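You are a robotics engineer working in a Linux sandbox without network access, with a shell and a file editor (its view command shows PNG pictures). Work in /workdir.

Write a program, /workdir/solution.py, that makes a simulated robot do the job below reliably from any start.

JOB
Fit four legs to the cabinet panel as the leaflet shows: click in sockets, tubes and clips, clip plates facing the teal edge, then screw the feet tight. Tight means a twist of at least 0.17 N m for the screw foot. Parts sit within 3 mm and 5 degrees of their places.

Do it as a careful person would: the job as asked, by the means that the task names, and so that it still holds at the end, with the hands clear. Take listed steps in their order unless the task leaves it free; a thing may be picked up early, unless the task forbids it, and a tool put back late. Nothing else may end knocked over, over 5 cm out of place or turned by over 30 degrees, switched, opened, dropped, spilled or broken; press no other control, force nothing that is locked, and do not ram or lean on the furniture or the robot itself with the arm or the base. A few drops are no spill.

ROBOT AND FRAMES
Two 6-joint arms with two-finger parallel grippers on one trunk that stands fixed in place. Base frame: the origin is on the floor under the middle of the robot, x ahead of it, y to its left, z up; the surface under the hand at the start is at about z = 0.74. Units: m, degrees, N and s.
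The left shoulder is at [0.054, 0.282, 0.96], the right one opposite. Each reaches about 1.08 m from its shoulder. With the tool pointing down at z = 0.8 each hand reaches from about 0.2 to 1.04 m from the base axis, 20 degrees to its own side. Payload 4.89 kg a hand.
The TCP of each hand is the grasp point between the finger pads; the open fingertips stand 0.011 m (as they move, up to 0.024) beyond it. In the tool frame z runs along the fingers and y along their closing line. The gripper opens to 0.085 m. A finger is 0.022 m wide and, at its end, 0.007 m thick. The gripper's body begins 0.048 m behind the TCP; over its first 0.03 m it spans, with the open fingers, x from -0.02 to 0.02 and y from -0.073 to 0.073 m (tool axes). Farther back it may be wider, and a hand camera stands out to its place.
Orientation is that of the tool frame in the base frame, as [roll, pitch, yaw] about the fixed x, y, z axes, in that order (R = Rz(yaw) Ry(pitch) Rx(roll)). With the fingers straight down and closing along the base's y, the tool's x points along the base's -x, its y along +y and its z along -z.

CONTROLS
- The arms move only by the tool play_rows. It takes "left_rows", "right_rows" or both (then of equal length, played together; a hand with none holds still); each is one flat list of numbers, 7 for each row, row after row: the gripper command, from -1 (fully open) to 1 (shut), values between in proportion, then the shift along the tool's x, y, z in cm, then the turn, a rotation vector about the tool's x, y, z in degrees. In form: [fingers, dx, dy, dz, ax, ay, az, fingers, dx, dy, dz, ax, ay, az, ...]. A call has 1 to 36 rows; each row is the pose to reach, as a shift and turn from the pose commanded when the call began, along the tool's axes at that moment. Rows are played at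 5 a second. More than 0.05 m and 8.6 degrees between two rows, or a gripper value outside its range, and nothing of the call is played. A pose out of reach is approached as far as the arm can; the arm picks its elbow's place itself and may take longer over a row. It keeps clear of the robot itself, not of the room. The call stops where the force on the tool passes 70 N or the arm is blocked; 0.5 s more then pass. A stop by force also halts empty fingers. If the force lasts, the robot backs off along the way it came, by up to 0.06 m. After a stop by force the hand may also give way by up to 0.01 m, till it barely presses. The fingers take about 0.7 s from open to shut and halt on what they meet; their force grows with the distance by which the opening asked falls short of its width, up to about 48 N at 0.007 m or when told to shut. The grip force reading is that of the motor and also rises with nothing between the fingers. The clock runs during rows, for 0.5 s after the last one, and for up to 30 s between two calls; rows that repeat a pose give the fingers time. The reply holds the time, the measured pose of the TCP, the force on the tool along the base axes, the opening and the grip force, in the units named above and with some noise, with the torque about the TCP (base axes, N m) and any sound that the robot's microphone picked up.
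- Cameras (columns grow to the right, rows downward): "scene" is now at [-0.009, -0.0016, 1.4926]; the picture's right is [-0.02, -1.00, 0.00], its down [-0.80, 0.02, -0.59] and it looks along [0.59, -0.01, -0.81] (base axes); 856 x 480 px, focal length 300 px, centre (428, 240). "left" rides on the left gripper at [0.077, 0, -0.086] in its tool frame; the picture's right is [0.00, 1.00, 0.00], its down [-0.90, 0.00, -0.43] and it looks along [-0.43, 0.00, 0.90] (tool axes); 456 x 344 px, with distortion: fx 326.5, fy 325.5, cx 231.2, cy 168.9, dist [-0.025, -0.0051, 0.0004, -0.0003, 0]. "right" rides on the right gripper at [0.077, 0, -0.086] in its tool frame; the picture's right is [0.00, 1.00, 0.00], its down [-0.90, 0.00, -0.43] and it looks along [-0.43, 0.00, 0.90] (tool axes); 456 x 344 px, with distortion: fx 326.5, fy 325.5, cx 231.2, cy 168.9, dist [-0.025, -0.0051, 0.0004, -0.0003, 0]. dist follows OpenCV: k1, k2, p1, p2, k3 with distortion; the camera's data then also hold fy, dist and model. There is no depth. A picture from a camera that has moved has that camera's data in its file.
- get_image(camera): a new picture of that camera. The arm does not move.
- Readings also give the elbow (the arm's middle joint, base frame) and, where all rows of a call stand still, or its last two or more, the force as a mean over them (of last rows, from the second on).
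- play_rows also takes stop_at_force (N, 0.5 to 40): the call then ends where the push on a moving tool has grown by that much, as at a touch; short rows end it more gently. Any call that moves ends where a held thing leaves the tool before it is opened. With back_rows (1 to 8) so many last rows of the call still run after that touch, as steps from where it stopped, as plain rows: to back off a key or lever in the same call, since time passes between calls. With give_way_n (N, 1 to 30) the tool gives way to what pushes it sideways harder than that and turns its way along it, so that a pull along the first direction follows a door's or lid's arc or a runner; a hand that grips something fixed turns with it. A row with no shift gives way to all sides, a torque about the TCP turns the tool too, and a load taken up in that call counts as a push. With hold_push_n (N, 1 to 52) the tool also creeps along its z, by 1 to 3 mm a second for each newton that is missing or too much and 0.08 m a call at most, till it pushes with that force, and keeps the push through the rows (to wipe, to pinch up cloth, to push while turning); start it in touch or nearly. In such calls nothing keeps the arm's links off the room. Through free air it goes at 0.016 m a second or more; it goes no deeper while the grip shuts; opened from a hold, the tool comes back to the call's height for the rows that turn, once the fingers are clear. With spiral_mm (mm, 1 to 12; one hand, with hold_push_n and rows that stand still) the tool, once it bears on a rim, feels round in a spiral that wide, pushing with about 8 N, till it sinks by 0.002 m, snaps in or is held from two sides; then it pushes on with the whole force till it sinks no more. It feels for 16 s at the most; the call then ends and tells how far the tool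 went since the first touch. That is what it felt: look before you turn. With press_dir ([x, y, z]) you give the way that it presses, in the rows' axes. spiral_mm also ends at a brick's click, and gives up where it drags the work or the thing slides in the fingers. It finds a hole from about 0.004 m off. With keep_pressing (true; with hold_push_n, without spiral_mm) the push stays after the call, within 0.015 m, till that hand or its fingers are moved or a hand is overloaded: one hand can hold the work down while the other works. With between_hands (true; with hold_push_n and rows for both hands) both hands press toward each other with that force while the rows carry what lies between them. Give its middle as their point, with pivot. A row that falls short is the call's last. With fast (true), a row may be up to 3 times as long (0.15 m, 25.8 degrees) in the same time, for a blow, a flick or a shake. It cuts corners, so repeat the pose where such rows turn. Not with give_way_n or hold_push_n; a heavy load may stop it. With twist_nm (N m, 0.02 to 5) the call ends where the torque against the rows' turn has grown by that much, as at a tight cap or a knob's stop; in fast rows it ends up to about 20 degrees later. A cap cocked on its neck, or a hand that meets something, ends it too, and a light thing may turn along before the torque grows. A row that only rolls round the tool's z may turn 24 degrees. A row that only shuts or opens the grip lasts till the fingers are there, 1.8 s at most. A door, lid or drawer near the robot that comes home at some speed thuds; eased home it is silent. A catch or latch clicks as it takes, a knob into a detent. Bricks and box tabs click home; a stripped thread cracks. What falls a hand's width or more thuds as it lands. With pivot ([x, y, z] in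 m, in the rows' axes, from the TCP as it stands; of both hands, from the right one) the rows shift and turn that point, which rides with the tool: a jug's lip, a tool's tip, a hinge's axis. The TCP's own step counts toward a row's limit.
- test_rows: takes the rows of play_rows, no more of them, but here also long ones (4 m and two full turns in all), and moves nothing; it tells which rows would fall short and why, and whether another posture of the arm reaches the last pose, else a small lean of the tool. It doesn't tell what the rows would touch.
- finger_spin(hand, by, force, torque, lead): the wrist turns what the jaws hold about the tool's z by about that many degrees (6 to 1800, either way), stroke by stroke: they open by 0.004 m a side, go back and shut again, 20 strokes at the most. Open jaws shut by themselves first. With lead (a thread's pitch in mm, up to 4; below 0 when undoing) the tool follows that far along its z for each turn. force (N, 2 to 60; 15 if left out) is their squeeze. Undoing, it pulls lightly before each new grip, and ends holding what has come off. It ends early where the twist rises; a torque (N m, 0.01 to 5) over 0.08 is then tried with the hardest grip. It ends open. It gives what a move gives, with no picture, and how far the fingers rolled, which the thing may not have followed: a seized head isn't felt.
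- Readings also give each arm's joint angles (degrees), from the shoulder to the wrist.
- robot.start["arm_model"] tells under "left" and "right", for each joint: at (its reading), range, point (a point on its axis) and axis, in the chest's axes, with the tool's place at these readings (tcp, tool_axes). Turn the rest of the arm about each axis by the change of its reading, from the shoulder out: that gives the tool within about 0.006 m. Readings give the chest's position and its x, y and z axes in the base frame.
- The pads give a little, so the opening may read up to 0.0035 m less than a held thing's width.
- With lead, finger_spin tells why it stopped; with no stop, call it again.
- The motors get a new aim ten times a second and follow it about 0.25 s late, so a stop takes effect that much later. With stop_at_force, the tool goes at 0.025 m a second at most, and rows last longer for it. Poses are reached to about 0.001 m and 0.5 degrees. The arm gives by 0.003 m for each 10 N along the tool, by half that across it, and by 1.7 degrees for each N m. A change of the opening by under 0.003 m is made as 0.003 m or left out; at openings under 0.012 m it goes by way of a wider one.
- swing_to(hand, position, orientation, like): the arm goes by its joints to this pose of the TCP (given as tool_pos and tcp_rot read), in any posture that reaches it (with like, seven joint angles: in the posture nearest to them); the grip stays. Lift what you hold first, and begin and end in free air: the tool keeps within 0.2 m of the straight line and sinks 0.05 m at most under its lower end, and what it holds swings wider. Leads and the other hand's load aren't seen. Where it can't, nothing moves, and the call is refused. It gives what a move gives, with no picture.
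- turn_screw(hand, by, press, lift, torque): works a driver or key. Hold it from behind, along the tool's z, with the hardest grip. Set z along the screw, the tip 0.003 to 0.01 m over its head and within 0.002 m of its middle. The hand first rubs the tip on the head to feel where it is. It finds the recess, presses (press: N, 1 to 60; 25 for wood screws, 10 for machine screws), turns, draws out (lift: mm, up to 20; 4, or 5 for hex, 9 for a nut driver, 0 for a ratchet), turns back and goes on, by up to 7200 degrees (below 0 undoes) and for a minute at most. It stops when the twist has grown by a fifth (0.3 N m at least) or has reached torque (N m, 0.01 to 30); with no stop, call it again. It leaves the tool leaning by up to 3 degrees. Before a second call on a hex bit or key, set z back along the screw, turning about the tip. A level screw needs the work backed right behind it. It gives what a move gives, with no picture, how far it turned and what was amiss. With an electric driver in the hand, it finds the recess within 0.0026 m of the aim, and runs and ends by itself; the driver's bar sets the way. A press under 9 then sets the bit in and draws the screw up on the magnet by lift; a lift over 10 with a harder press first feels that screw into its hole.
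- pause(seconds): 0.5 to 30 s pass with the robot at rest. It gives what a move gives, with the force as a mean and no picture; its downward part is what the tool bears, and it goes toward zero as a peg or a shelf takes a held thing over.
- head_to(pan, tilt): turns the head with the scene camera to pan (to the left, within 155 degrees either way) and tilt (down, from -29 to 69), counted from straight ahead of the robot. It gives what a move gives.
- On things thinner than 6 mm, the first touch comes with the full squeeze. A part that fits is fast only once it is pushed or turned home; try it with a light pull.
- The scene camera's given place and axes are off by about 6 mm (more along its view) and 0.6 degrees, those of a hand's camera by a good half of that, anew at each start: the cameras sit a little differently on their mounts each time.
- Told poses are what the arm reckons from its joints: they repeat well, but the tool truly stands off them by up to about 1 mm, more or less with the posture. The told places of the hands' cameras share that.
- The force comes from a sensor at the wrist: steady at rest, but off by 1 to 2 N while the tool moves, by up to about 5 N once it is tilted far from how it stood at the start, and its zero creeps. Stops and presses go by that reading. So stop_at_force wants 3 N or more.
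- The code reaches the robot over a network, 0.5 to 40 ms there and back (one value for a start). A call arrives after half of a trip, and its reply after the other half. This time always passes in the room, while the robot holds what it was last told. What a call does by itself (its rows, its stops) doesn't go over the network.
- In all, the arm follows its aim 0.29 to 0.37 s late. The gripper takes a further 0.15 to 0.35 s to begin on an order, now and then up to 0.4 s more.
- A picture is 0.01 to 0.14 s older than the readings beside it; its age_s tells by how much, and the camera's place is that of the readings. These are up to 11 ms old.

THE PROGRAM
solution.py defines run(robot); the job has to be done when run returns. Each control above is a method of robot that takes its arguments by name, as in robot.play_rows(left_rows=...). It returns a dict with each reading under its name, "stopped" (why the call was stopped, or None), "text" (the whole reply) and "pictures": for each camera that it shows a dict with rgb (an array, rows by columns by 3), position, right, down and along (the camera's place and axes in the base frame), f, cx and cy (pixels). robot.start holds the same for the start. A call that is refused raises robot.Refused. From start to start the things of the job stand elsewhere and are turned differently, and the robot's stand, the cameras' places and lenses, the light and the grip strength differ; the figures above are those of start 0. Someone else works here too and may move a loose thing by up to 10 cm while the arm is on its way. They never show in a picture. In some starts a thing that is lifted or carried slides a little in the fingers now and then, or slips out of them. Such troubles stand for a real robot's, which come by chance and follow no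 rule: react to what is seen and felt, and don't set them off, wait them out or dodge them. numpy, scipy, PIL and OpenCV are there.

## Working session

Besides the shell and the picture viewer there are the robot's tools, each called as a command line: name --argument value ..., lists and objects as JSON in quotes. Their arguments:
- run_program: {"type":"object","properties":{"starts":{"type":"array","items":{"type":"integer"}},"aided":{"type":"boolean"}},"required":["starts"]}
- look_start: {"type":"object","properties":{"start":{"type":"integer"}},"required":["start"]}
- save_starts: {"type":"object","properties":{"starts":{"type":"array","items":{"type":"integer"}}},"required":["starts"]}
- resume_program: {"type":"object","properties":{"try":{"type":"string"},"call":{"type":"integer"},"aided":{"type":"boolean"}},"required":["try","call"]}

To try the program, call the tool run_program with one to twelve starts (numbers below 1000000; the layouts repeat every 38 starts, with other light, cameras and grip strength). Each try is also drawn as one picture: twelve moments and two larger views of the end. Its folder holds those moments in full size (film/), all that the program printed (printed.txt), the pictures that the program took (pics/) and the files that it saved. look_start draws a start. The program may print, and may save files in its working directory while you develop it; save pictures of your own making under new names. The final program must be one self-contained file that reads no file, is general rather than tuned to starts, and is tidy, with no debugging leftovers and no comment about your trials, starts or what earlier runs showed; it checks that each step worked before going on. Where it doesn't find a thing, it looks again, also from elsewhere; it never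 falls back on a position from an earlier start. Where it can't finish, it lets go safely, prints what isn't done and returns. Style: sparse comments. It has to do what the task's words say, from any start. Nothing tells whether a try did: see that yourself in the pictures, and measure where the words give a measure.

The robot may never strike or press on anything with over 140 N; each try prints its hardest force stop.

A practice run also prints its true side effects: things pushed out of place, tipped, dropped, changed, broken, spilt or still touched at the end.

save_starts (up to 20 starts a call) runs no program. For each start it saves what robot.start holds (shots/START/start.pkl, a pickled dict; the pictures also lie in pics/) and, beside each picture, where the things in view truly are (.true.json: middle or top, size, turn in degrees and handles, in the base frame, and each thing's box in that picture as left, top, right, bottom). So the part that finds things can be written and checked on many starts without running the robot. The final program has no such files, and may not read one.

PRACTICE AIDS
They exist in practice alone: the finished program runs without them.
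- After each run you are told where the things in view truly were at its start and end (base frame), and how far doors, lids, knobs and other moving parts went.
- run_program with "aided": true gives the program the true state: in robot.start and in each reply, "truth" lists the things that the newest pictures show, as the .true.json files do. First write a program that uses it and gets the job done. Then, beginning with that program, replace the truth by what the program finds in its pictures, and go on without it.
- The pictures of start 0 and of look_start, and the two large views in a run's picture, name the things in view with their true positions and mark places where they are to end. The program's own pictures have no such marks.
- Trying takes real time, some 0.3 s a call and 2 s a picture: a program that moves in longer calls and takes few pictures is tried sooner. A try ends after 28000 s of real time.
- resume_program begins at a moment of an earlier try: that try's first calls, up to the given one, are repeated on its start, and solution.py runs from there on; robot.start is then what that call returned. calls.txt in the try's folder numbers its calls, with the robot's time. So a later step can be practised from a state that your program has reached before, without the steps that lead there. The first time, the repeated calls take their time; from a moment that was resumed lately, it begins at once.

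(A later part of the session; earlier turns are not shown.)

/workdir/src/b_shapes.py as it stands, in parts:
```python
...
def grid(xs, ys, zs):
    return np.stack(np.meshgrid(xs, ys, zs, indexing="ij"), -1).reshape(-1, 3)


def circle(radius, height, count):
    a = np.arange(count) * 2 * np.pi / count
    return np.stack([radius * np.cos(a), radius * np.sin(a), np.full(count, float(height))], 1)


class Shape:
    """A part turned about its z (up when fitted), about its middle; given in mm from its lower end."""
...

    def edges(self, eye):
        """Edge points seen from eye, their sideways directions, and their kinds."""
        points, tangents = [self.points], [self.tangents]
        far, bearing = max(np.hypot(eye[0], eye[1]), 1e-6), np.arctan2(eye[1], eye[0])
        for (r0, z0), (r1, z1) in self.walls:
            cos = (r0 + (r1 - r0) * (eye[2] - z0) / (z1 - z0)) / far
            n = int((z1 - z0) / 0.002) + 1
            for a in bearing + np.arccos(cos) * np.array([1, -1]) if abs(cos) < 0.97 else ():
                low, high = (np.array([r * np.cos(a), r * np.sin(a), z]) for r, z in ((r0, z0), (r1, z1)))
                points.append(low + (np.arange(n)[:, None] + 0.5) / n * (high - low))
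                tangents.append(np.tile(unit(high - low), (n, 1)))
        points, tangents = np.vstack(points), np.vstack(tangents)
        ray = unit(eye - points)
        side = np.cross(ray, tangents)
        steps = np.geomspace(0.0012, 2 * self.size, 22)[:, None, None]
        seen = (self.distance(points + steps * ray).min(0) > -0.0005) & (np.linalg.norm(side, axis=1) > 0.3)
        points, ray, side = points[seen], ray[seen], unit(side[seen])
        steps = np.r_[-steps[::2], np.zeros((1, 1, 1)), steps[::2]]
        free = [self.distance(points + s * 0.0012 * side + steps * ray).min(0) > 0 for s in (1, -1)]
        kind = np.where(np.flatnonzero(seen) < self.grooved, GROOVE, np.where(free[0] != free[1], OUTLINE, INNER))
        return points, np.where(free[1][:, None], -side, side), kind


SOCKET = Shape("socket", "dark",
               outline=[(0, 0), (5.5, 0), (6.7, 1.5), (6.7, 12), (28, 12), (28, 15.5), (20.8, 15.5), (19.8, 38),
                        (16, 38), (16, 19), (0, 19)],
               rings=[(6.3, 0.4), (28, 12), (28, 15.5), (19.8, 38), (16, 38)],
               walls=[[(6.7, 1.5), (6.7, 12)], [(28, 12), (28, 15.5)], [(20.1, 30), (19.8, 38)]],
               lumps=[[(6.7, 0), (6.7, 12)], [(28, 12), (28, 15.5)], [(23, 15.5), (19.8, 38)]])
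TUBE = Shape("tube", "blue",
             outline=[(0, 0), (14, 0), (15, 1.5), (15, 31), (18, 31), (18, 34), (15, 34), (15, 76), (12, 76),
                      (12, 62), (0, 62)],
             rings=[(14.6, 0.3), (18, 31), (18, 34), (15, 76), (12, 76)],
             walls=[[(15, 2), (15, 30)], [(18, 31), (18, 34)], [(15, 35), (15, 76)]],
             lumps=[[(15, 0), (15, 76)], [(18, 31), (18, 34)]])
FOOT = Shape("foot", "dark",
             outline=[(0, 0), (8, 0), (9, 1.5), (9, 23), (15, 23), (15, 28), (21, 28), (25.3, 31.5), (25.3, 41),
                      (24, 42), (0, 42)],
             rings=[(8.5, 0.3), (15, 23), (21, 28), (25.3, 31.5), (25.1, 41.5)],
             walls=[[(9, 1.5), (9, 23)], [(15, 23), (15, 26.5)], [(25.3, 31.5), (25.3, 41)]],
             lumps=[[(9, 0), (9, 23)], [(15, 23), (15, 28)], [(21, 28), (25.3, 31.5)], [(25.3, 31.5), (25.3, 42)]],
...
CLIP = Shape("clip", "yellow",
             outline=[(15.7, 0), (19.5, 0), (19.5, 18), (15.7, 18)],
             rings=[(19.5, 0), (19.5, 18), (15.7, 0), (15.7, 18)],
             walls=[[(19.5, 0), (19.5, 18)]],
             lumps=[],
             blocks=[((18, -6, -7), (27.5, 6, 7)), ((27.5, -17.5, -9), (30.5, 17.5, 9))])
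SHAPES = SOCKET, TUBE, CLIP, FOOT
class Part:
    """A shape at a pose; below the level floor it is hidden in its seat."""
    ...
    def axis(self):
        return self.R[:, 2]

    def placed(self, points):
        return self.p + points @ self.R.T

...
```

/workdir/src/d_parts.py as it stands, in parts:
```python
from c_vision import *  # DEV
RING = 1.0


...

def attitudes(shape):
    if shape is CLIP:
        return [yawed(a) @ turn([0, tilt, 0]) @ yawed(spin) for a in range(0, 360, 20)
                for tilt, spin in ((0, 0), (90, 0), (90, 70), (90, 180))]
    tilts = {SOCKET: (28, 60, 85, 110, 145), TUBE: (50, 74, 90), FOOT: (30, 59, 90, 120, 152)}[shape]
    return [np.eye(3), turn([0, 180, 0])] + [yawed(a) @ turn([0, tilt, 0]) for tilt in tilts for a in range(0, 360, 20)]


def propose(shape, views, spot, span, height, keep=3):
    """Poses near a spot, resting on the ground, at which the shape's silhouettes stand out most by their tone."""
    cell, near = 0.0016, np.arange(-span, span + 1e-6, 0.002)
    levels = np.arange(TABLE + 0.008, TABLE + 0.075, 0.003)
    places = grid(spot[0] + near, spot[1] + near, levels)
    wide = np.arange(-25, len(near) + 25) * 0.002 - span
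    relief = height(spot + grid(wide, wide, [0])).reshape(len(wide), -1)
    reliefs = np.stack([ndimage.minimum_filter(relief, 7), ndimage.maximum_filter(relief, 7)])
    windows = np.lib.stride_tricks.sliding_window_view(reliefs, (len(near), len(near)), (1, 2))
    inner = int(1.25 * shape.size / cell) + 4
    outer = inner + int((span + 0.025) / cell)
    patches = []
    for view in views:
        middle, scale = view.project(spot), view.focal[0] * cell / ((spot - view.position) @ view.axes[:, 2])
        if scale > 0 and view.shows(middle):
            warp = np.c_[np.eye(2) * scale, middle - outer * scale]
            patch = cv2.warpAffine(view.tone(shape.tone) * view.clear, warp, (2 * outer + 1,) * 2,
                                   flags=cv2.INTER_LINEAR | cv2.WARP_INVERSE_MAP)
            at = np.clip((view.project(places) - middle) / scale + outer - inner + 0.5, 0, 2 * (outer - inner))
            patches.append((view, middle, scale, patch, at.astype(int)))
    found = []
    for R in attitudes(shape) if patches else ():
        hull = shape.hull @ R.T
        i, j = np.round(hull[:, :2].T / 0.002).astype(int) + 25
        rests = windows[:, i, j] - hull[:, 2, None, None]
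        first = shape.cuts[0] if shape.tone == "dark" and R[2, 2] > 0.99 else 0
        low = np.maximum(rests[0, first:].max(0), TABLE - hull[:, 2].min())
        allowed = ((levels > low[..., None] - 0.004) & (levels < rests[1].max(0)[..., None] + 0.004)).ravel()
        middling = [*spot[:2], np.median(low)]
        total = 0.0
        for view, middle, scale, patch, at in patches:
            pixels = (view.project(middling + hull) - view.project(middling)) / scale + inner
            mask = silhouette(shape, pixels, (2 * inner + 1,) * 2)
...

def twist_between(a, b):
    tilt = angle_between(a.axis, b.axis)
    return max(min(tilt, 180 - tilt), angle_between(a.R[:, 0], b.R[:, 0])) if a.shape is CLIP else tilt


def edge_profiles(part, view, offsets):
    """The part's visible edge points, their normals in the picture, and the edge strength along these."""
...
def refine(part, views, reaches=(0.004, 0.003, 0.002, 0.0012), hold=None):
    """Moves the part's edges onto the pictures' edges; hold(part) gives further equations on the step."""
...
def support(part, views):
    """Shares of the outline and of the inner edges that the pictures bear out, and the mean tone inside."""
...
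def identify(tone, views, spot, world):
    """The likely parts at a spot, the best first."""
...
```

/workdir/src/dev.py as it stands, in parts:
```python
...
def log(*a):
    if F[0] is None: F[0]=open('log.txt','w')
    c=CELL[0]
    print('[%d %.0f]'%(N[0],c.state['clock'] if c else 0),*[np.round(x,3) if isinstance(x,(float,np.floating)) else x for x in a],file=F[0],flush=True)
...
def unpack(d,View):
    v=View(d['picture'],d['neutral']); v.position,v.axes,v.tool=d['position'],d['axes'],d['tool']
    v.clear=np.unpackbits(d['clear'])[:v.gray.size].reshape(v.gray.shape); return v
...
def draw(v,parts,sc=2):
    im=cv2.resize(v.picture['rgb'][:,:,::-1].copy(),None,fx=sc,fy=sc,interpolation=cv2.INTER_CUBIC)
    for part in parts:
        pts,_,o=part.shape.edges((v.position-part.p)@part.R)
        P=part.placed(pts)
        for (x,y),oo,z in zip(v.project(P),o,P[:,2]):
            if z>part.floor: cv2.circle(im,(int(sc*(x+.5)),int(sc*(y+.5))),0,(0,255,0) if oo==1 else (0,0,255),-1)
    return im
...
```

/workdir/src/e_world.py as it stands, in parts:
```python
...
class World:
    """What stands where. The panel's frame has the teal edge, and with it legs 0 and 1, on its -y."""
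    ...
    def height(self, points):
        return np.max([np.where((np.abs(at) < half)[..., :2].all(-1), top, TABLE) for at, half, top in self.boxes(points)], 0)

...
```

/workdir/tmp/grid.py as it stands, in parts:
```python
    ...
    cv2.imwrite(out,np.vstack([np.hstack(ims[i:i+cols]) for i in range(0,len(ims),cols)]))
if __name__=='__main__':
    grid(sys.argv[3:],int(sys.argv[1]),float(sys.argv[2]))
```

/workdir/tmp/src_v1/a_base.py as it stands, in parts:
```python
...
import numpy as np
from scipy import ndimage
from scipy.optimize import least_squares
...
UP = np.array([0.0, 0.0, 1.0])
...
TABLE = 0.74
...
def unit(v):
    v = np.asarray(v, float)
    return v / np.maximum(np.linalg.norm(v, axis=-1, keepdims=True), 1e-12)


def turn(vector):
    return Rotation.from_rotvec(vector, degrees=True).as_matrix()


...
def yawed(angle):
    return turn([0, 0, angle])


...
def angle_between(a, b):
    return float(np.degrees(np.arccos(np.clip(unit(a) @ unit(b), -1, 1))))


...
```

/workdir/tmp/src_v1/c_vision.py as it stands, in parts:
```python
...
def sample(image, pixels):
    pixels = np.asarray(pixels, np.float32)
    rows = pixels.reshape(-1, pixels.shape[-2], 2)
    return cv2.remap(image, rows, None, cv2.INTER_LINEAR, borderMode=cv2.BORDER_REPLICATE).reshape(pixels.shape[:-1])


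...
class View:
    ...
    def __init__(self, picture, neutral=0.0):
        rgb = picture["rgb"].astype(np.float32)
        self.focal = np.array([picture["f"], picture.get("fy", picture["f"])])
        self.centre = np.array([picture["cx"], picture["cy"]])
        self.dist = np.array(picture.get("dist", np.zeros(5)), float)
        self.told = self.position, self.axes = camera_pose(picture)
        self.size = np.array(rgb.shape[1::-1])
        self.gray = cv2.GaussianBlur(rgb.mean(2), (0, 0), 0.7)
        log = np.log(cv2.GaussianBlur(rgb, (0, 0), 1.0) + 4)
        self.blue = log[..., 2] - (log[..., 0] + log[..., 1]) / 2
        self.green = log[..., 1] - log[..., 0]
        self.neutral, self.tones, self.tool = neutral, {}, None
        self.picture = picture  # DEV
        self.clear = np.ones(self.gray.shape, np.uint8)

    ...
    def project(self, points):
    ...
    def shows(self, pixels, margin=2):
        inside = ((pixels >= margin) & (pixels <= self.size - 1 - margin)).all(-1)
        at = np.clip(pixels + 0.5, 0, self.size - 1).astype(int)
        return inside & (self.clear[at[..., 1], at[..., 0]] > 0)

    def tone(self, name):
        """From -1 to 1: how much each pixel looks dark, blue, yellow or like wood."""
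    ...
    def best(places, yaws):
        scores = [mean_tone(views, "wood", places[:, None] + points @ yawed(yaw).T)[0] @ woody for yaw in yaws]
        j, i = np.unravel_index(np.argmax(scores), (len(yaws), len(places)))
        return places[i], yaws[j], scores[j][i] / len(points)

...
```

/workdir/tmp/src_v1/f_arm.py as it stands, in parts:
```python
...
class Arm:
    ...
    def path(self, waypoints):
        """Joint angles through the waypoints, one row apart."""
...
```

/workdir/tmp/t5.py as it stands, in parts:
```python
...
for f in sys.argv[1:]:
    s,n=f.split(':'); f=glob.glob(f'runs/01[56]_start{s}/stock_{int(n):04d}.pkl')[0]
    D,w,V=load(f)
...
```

View /workdir/tmp/m.png

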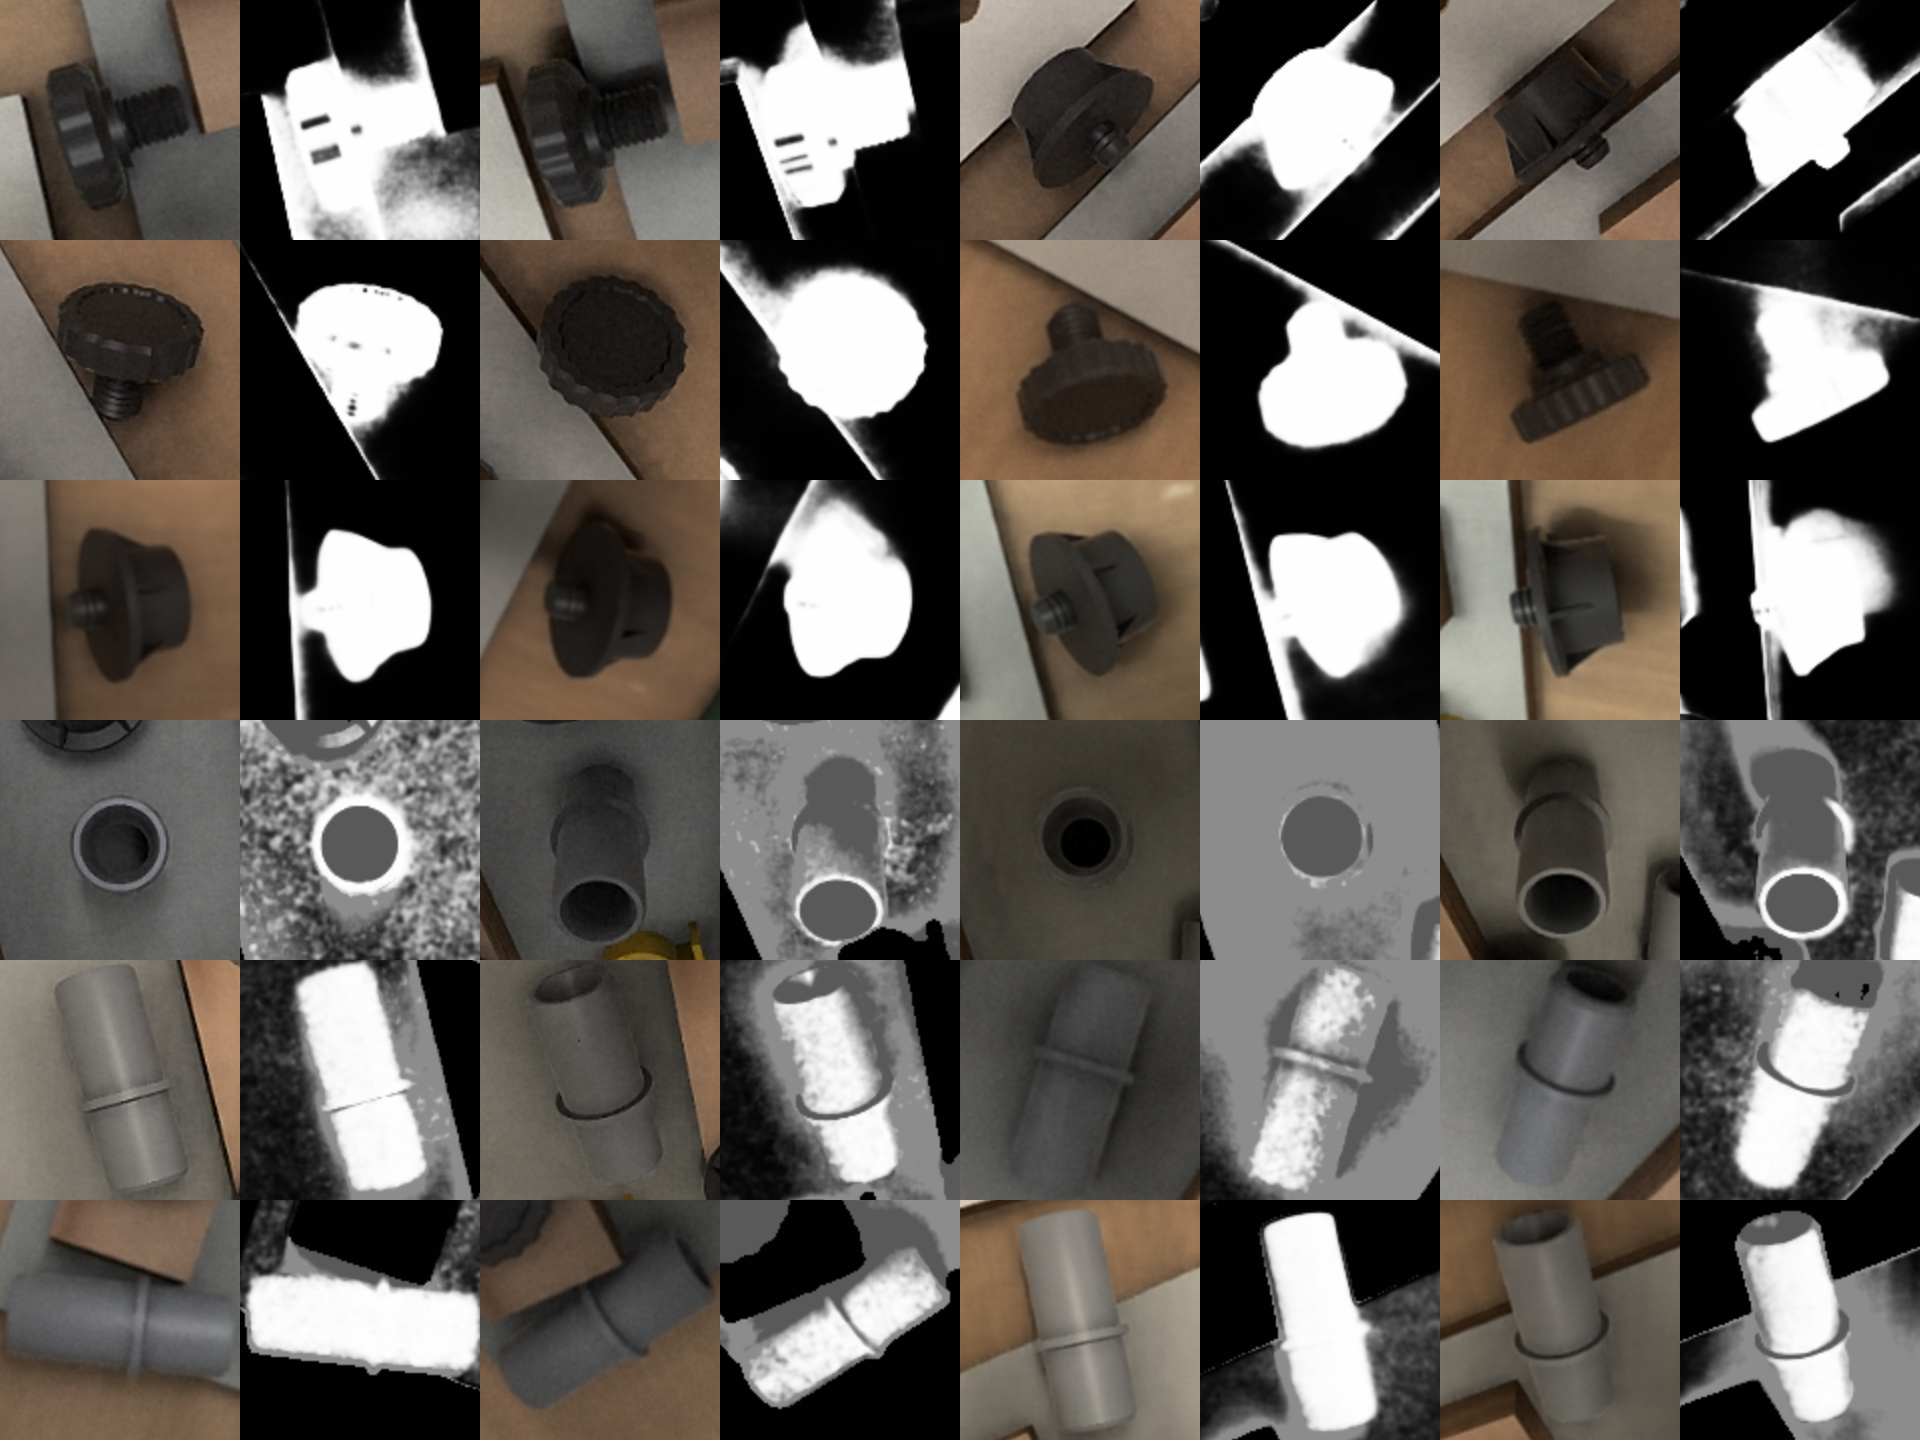

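```bash
cd /workdir; python - <<'E'
f='src/d_parts.py'
s=open(f).read()
a=s.index("def attitudes"); b=s.index("def twist_between")
s=s[:a]+'''def attitudes(shape):
    if shape is CLIP:
        return [yawed(a) @ turn([0, tilt, 0]) @ yawed(spin) for a in range(0, 360, 15)
                for tilt, spin in ((0, 0), (90, 0), (90, 70), (90, 180))]
    tilts = {SOCKET: (28, 57, 85, 110, 150), TUBE: (55, 76, 90, 104), FOOT: (30, 58, 90, 122, 155)}[shape]
    return [np.eye(3), turn([0, 180, 0])] + [yawed(a) @ turn([0, tilt, 0]) for tilt in tilts
                                             for a in np.arange(0, 360, 10 if shape is TUBE else 360 / 24 if 40 < tilt < 140 else 24)]


def edge_maps(view):
    """For each of eight directions, how near each pixel is to an edge that faces that way."""
    if view.ridges is None:
        gray = np.log(cv2.GaussianBlur(view.gray, (0, 0), 0.8) + 30)
        gx, gy = (cv2.Sobel(gray, cv2.CV_32F, *order) / 4 for order in ((1, 0), (0, 1)))
        size, angle = np.hypot(gx, gy) + 1e-6, np.arctan2(gy, gx)
        at = np.stack(np.meshgrid(*map(np.arange, view.size)), -1)
        step = np.stack([gx, gy], -1) / size[..., None]
        crest = (size >= sample(size, at + step)) & (size >= sample(size, at - step))
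        strength = np.clip((size - 0.015) / 0.06, 0, 1) * crest * view.clear
        view.ridges = [strength * np.cos(angle - k * np.pi / 8) ** 8 for k in range(8)]
    return view.ridges


def propose(shape, views, spot, span, height, keep=4):
    """Poses near a spot, resting on the ground, at which the shape's edges and tone match the views best."""
    cell, near = 0.0015, np.arange(-span, span + 1e-6, 0.002)
    levels = np.arange(TABLE + 0.008, TABLE + 0.075, 0.002)
    places = grid(spot[0] + near, spot[1] + near, levels)
    wide = np.arange(-25, len(near) + 25) * 0.002 - span
    relief = height(spot + grid(wide, wide, [0])).reshape(len(wide), -1)
    reliefs = np.stack([ndimage.minimum_filter(relief, 7), ndimage.maximum_filter(relief, 7)])
    reliefs = sliding_window_view(reliefs, (len(near),) * 2, (1, 2))
    inner, slack = int(1.3 * shape.size / cell), int((span + 0.02) / cell)
    patches = []
    for view in views:
        middle, scale = view.project(spot), view.focal[0] * cell / ((spot - view.position) @ view.axes[:, 2])
        if scale > 0 and view.shows(middle):
            cut = lambda image: cv2.warpAffine(
                image.astype(np.float32), np.c_[np.eye(2) * scale, middle - (inner + slack) * scale],
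                (2 * (inner + slack) + 1,) * 2, flags=cv2.INTER_LINEAR | cv2.WARP_INVERSE_MAP)
            spread = np.ones((2 * int(scale / 2 + 0.5) + 1,) * 2, np.uint8)
            maps = [cv2.GaussianBlur(cut(cv2.dilate(image.astype(np.float32), spread)), (0, 0), BLUR) for image in edge_maps(view)]
            maps = np.array(maps + [TONE * cut(view.tone(shape.tone) * view.clear)])
            at = np.clip((view.project(places) - middle) / scale + slack + 0.5, 0, 2 * slack).astype(int)
            patches.append((view, scale, sliding_window_view(maps, (2 * slack + 1,) * 2, (1, 2)), at[:, 1] * (2 * slack + 1) + at[:, 0]))
    found = []
    for R in attitudes(shape) if patches else ():
        hull = shape.hull @ R.T
        i, j = np.round(hull[:, :2].T / 0.002).astype(int) + 25
        rests = reliefs[:, i, j] - hull[:, 2, None, None]
        racked = shape.cuts[0] if shape.tone == "dark" and R[2, 2] > 0.99 else 0
        low = np.maximum(rests[0, racked:].max(0), TABLE - hull[:, 2].min())
        allowed = np.flatnonzero((levels > low[..., None] - 0.004) & (levels < rests[1].max(0)[..., None] + 0.004))
        p, total = np.array([*spot[:2], np.median(low)]), 0.0
        for view, scale, windows, at in patches:
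            points, side, _ = shape.edges((view.position - p) @ R, 2)
            points = p + points @ R.T
            pixels = view.project(np.vstack([[p], points, points + 0.001 * side @ R.T]))
            edge, out = np.split(pixels[1:] - pixels[0], 2)
            facing = np.round(np.arctan2(*(out - edge).T[::-1]) * 8 / np.pi).astype(int) % 8
            x, y = np.clip(np.stack([edge, 0.7 * edge]) / scale + inner + 0.5, 0, 2 * inner).astype(int).transpose(2, 0, 1)
            match = windows[facing, y[0], x[0]].sum(0) / (len(edge) + 10) + windows[8, y[1, ::3], x[1, ::3]].mean(0)
            total = total + match.ravel()[at[allowed]]
        if len(allowed):
            found.append(Part(shape, places[allowed[total.argmax()]], R, total.max() / len(patches)))
    found.sort(key=lambda part: -part.score)
    chosen = []
    for part in found:
        wanted = len(chosen) < keep or abs(part.axis[2]) > 0.99 and shape is not CLIP
        if wanted and all(twist_between(part, other) > 22 for other in chosen):
            chosen.append(part)
    return chosen


'''+s[b:]
s=s.replace("RING = 1.0\n","BLUR, TONE = 1.0, 0.1\n")
open(f,'w').write(s)
def sub(f,a,b,n=1):
    s=open(f).read(); assert a in s,(f,a); open(f,'w').write(s.replace(a,b,n))
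sub('src/a_base.py',"from scipy import ndimage","from numpy.lib.stride_tricks import sliding_window_view\nfrom scipy import ndimage")
sub('src/c_vision.py',"self.neutral, self.tones, self.tool = neutral, {}, None","self.neutral, self.tones, self.ridges, self.tool = neutral, {}, None, None")
f='src/b_shapes.py'
sub(f,"def edges(self, eye):","def edges(self, eye, stride=1):")
sub(f,"points, tangents = np.vstack(points), np.vstack(tangents)\n        ray","points, tangents = np.vstack(points)[::stride], np.vstack(tangents)[::stride]\n        ray")
sub(f,"np.flatnonzero(seen) < self.grooved","np.flatnonzero(seen) * stride < self.grooved")
E
cat > tmp/t3.py <<'E'
import sys,pickle,glob,time,os; sys.path.insert(0,'src'); sys.path.insert(0,'tmp')
os.environ['OMP_NUM_THREADS']=os.environ['OPENBLAS_NUM_THREADS']='1'
from g_cell import *
import d_parts
from grid import grid as mgrid
SH={s.name:s for s in SHAPES}
def load(f):
    D=pickle.load(open(f,'rb')); w=World(); w.panel,w.boards,w.leaflet=D['panel'],D['boards'],D['leaflet']
    w.loose=[Part(SH[n],p,R,s) for n,p,R,s in D['loose']]; w.legs=[[SH[n] for n in l] for l in D['legs']]
    return D,w,[dev.unpack(v,View) for v in D['views']]
def centre(p): return p.p+(p.R[:,0]*0.0055 if p.shape is CLIP else 0)
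def right(p,t): return t['name'].endswith(p.shape.name) and np.linalg.norm(centre(p)-t['centre'])<0.006 and abs(angle_between(p.axis,UP)-t['tilt'])<14 or (p.shape is CLIP and np.linalg.norm(centre(p)-t['centre'])<0.003 and abs(p.axis[2])>0.98)
def one(f):
    D,w,V=load(f); rng=np.random.default_rng(int(f[-8:-4]))
    if D['span']>0.2: return
    t=min(D['truth0'],key=lambda t:np.linalg.norm(t['centre']-D['middle'])); sh=SH[t['name'].split()[-1]]
    if len(sys.argv)>2 and sh.name not in sys.argv[2:]: return
    r=identify(sh.tone,V,np.array(t['centre'])+rng.normal(0,0.004,3),w); a=r[0]
    alt=[x for x in r if x.shape is not a.shape or twist_between(x,a)>30]
    m=a.score-(alt[0].score if alt else 0)
    e=(centre(a)-t['centre'])*1e3; te=angle_between(a.axis,UP)-t['tilt']
    if sh is CLIP: te=min(abs(te),abs(180-te))
    ims=[]; s=''
    if not right(a,t) or m<0.05 or a.score<0.62 or abs(te)>6:
        s=' '.join(map(str,(f[14:].replace('/stock_',':')[:-4],sh.name,t['tilt'],'->',a.shape.name,'%.0f'%angle_between(a.axis,UP),'%.2f'%a.score,np.round(support(a,V),2),e.round(1),'alt',[(x.shape.name,round(angle_between(x.axis,UP)),round(float(x.score),2)) for x in alt[:1]])))
        for v in V:
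            c=(v.project(a.p)*2).astype(int); im=cv2.copyMakeBorder(dev.draw(v,[a],2),200,200,200,200,0); ims.append(im[c[1]+80:c[1]+320,c[0]+80:c[0]+320])
    return (sh.name,int(t['tilt']+15)//30*30),[a.score,m,*e,te],s,ims
if __name__=='__main__':
    from multiprocessing import Pool
    exec(os.environ.get('SET',''))
    stats={}; ims=[]
    for r in Pool(2).map(one,sorted(glob.glob(sys.argv[1]))):
        if r:
            stats.setdefault(r[0],[]).append(r[1]); ims+=r[3]
            if r[2]: print(r[2])
    for k,v in sorted(stats.items()):
        v=np.array(v); print(k,len(v),'score %.2f min %.2f margin min %.2f'%(v[:,0].mean(),v[:,0].min(),v[:,1].min()),'err mean',v[:,2:].mean(0).round(1),'sd',v[:,2:].std(0).round(1))
    if ims: mgrid(ims[:32],8,1)
E
time python tmp/t3.py 'runs/01[56]*/stock*.pkl' | tail -50
```

```text
11:0058 socket 0 -> socket 0 0.76 [0.82 0.47 0.89] [-0.8 -0.2 -0.8] alt [('socket', 179, 0.73)]
11:0114 foot 58 -> foot 157 0.65 [0.68 0.49 0.85] [-6.4 -9.1 15.3] alt [('foot', 54, 0.6)]
1:0132 tube 0 -> tube 0 0.60 [0.61 0.73 0.12] [ 0.2 -0.4  0.4] alt [('tube', 180, 0.44)]
12:0138 foot 0 -> foot 0 0.77 [0.76 0.59 0.95] [-0.2 -1.  -2.1] alt [('socket', 0, 0.75)]
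2:0102 socket 0 -> socket 0 0.75 [0.8  0.51 0.83] [-0.1 -1.2 -0.1] alt [('socket', 180, 0.71)]
22:0132 tube 0 -> tube 0 0.61 [ 0.63  0.78 -0.  ] [1.  2.1 0.3] alt [('tube', 56, 0.41)]
30:0114 foot 59 -> foot 56 0.59 [0.73 0.55 0.91] [ 0.6 -0.3 -4.3] alt [('socket', 111, 0.54)]
32:0138 foot 0 -> foot 0 0.74 [0.75 0.56 0.87] [-0.1 -0.3 -2.3] alt [('socket', 0, 0.72)]
34:0070 foot 7 -> foot 0 0.78 [0.78 0.66 0.83] [-2.7  0.1 -1.4] alt [('socket', 26, 0.63)]
34:0088 tube 0 -> tube 0 0.58 [ 0.6   0.8  -0.09] [-0.3  0.3 -0. ] alt [('tube', 180, 0.5)]
34:0094 foot 0 -> foot 4 0.70 [0.68 0.68 0.85] [-0.   0.1 -1.4] alt [('foot', 178, 0.66)]
5:0088 tube 90 -> tube 87 0.61 [0.57 0.83 0.74] [-0.3 -1.5 -4.1] alt [('tube', 92, 0.49)]
5:0132 tube 90 -> tube 89 0.59 [0.56 0.87 0.49] [-0.1 -0.3 -3.8] alt [('tube', 82, 0.49)]
5:0138 foot 0 -> foot 0 0.75 [0.73 0.57 0.97] [ 0.2 -1.  -2.5] alt [('socket', 2, 0.74)]
('clip', 0) 26 score 0.87 min 0.80 margin min 0.18 err mean [-0.   0.2 -0.2  0.4] sd [0.7 0.8 0.4 0.5]
('foot', 0) 37 score 0.79 min 0.69 margin min 0.01 err mean [ 0.   0.2 -2.   0.2] sd [0.9 0.9 0.4 1.8]
('foot', 60) 9 score 0.70 min 0.59 margin min 0.05 err mean [-0.6 -1.   0.8  9.7] sd [ 2.3  3.   5.4 31.6]
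('foot', 90) 1 score 0.80 min 0.80 margin min 0.21 err mean [-1.5 -1.3 -0.1 -3.4] sd [0. 0. 0. 0.]
('foot', 180) 5 score 0.82 min 0.79 margin min 0.28 err mean [-0.3 -0.4  2.4 -0.7] sd [0.8 0.7 0.5 0.7]
('socket', 0) 40 score 0.78 min 0.72 margin min 0.03 err mean [-0.   0.2 -0.4  0.2] sd [0.7 0.8 0.3 0.4]
('socket', 30) 3 score 0.78 min 0.77 margin min 0.06 err mean [ 0.2  0.1 -0.2 -2.1] sd [0.9 0.8 0.2 0.8]
('socket', 120) 9 score 0.82 min 0.70 margin min 0.14 err mean [-0.   0.1 -0.7 -0.1] sd [0.9 0.8 0.3 0.1]
('tube', 0) 9 score 0.64 min 0.58 margin min 0.09 err mean [ 0.1  0.2 -0.2  0.1] sd [0.9 0.9 0.7 0.2]
('tube', 90) 43 score 0.75 min 0.59 margin min 0.07 err mean [-0.   0.  -0.4 -0. ] sd [0.8 0.8 1.2 0.9]
real	1m2.374s
user	2m0.811s
sys	0m0.322s
```

```bash
cd /workdir; cat > tmp/t4.py <<'E'
import sys; sys.path.insert(0,'tmp')
from t3 import *
ims=[]
for f in sys.argv[1:]:
    s,n=f.split(':'); f=glob.glob(f'runs/01[56]_start{s}/stock_{int(n):04d}.pkl')[0]
    D,w,V=load(f)
    t=min(D['truth0'],key=lambda t:np.linalg.norm(t['centre']-D['middle'])); sh=SH[t['name'].split()[-1]]
    a=[x for x in identify(sh.tone,V,np.array(t['centre']),w) if x.shape is sh and abs(angle_between(x.axis,UP)-t['tilt'])<15][0]
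    print(t['centre'],t['tilt'],a.p,angle_between(a.axis,UP))
    for v in V:
        sc=6
        c=(v.project(a.p)*sc).astype(int)
        rgb=v.picture['rgb']; v.picture['rgb']=(255*(rgb/255.)**0.5).astype(np.uint8)
        im=dev.draw(v,[],sc); v.picture['rgb']=rgb
        pts,_,o=a.shape.edges((v.position-a.p)@a.R)
        for (x,y),oo in zip(v.project(a.placed(pts)),o): cv2.circle(im,(int(sc*(x+.5)),int(sc*(y+.5))),1,[(0,0,255),(0,255,0),(255,255,0)][oo],-1)
        im=cv2.copyMakeBorder(im,300,300,300,300,0)
        ims.append(im[c[1]+50:c[1]+550,c[0]+50:c[0]+550])
mgrid(ims,4,0.9)
E
python tmp/t4.py 11:70 11:114 30:114 0:70
```

```text
[0.61, -0.094, 0.767] 92 [ 0.609 -0.095  0.767] 88.69058765681784
[0.362, 0.451, 0.757] 58 [0.362 0.452 0.753] 55.25379921010543
[0.304, 0.24, 0.757] 59 [0.305 0.24  0.753] 55.70434417067753
[0.538, -0.46, 0.758] 59 [ 0.538 -0.46   0.757] 57.29517215216765
```

View /workdir/tmp/m.png

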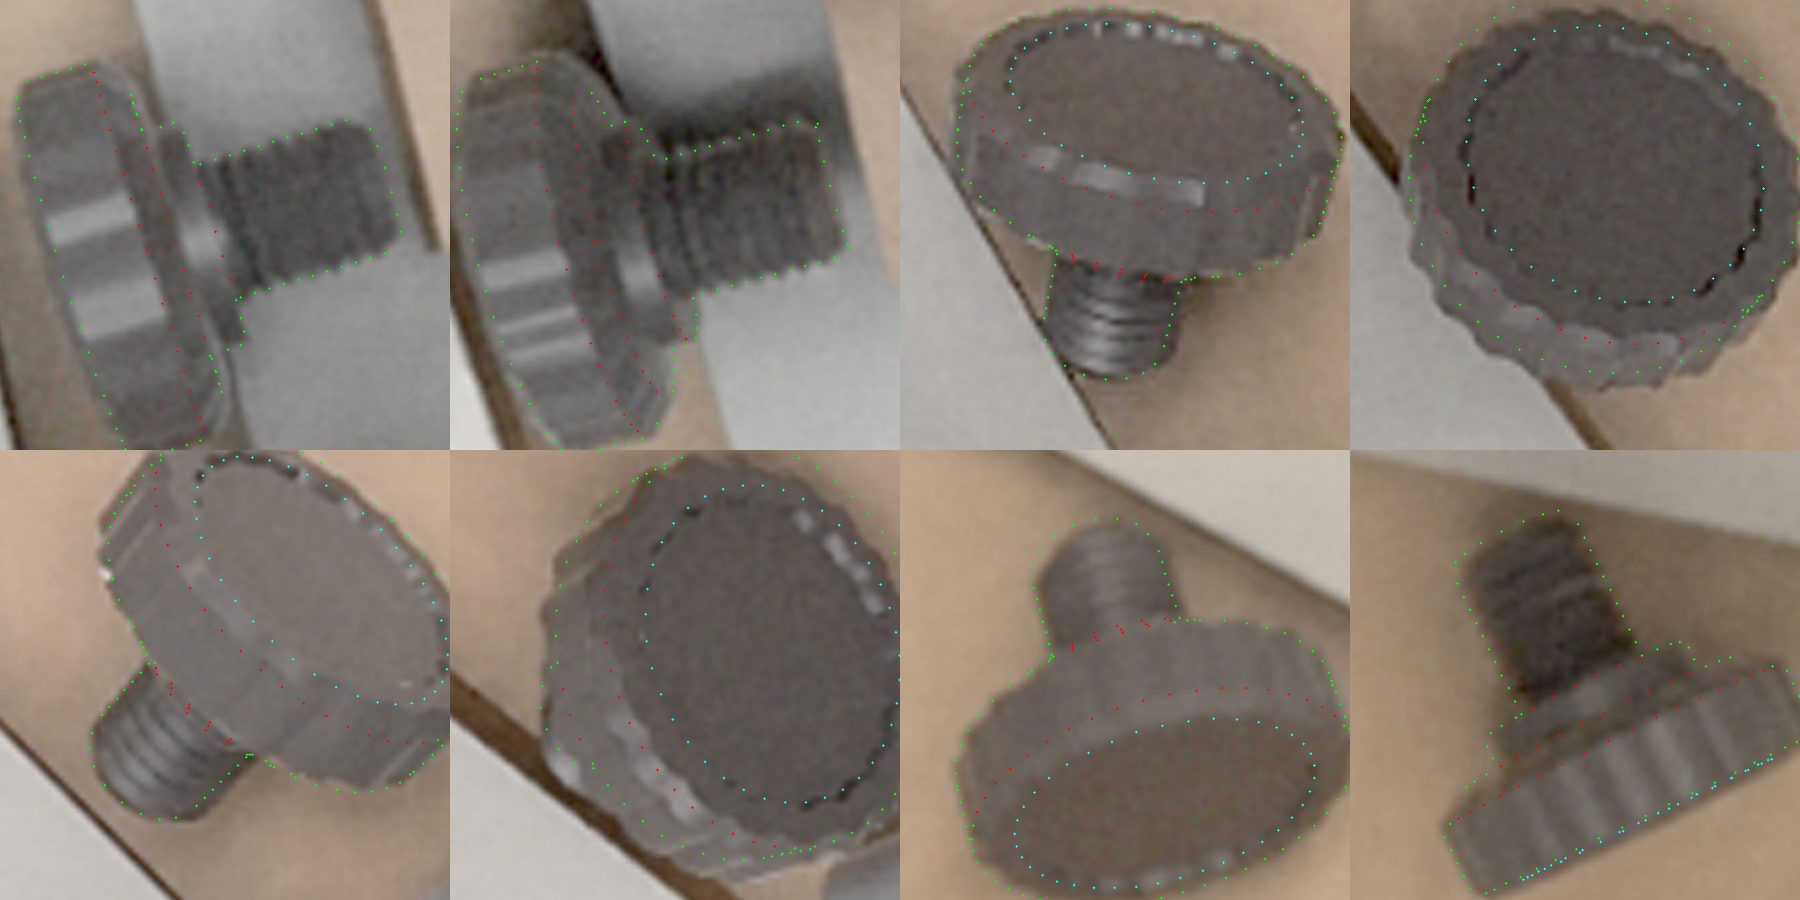

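```bash
cd /workdir; cat > tmp/fitfoot.py <<'E'
import sys; sys.path.insert(0,'tmp')
from t3 import *
from multiprocessing import Pool
def prep(f):
    D,w,V=load(f)
    if D['span']>0.2: return
    t=min(D['truth0'],key=lambda t:np.linalg.norm(t['centre']-D['middle'])); sh=SH[t['name'].split()[-1]]
    if sh is not FOOT: return
    a=[x for x in identify(sh.tone,V,np.array(t['centre']),w) if x.shape is sh and abs(angle_between(x.axis,UP)-t['tilt'])<15]
    if a: return f,t,a[0].p,a[0].R
S=[x for x in Pool(2).map(prep,sorted(glob.glob('runs/01[56]*/stock*.pkl'))) if x]
S=[x for k,x in enumerate(S) if x[1]['tilt']>20 or (k%2 and x[1]['tilt']==0)]
data=[]
for f,t,p,R in S:
    az=np.arctan2(R[1,2],R[0,2]); R=yawed(np.degrees(az))@turn([0,t['tilt'],0])
    data.append([load(f)[2],np.array(t['centre']),R,t['tilt']])
def make(P):
    sr,s0,hr,hs,cr,cs,dr,d0,d1,tr,gr,gs=P
    return Shape("foot","dark",outline=[(0,0),(8,0),(sr,1.5),(sr,hs),(hr,hs),(hr,cs),(cr,cs),(dr,d0),(dr,d1),(tr,42),(0,42)],
      rings=[(s0,0.3),(hr,hs),(cr,cs),(dr,d0),(dr,d1),(tr,42)],walls=[[(sr,1.5),(sr,hs)],[(hr,hs),(hr,cs-1.5)],[(dr,d0),(dr,d1)]],
      lumps=[[(9,0),(9,23)],[(15,23),(15,28)],[(21,28),(25.3,31.5)],[(25.3,31.5),(25.3,42)]],grooves=[(gr,gs)])
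def hold(part):
    rows=np.zeros((2,6)); rows[0,2]=1/0.0001; rows[1,3:]=unit(np.cross(UP,part.axis)+[1e-9,0,0])/0.001
    if abs(part.axis[2])>0.999: return np.eye(6)[2:5]/0.0002,np.zeros(3)
    return rows,np.zeros(2)
def obj(P):
    sh=make(P); tot=0
    for V,p,R,tilt in data:
        for v in V:
            _,_,st,kind=edge_profiles(Part(sh,p,R),v,np.array([-0.5,0,0.5]))
            tot+=np.tanh(st@[0.25,0.5,0.25]/0.15).sum()/ (len(st)+20)
    return tot/len(data)/2
P=np.array([9,8.5,15,23,22,27.5,25.3,30.5,40,24,19.7,41.0])
for it in range(4):
    sh=make(P)
    for d in data:
        a=refine(Part(sh,d[1],d[2]),d[0],(0.002,0.0012),hold); d[1],d[2]=a.p,a.R
    best=obj(P)
    for k in range(len(P)):
        for st in (0.8,-0.8,0.3,-0.3):
            Q=P.copy(); Q[k]+=st
            if Q[11]>42 or Q[8]>41.6: continue
            o=obj(Q)
            if o>best: best,P=o,Q
    print(best,P.round(1),flush=True)
E
time python tmp/fitfoot.py
```

```text
0.6197996959269535 [ 9.5  8.  15.3 22.5 23.1 27.5 25.8 30.5 40.5 24.  19.2 40.7]
0.6413358819340593 [ 9.5  8.  15.  22.5 24.2 28.6 25.5 30.2 40.5 23.7 19.2 40.7]
0.6478286925613396 [ 9.2  8.  15.3 22.5 24.7 29.4 25.5 30.2 40.5 23.7 19.2 40.7]
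0.6531531648525063 [ 9.5  7.7 15.3 22.5 25.5 29.9 25.5 30.2 40.5 23.7 19.2 40.7]
real	0m38.150s
user	0m54.664s
sys	0m0.852s
```

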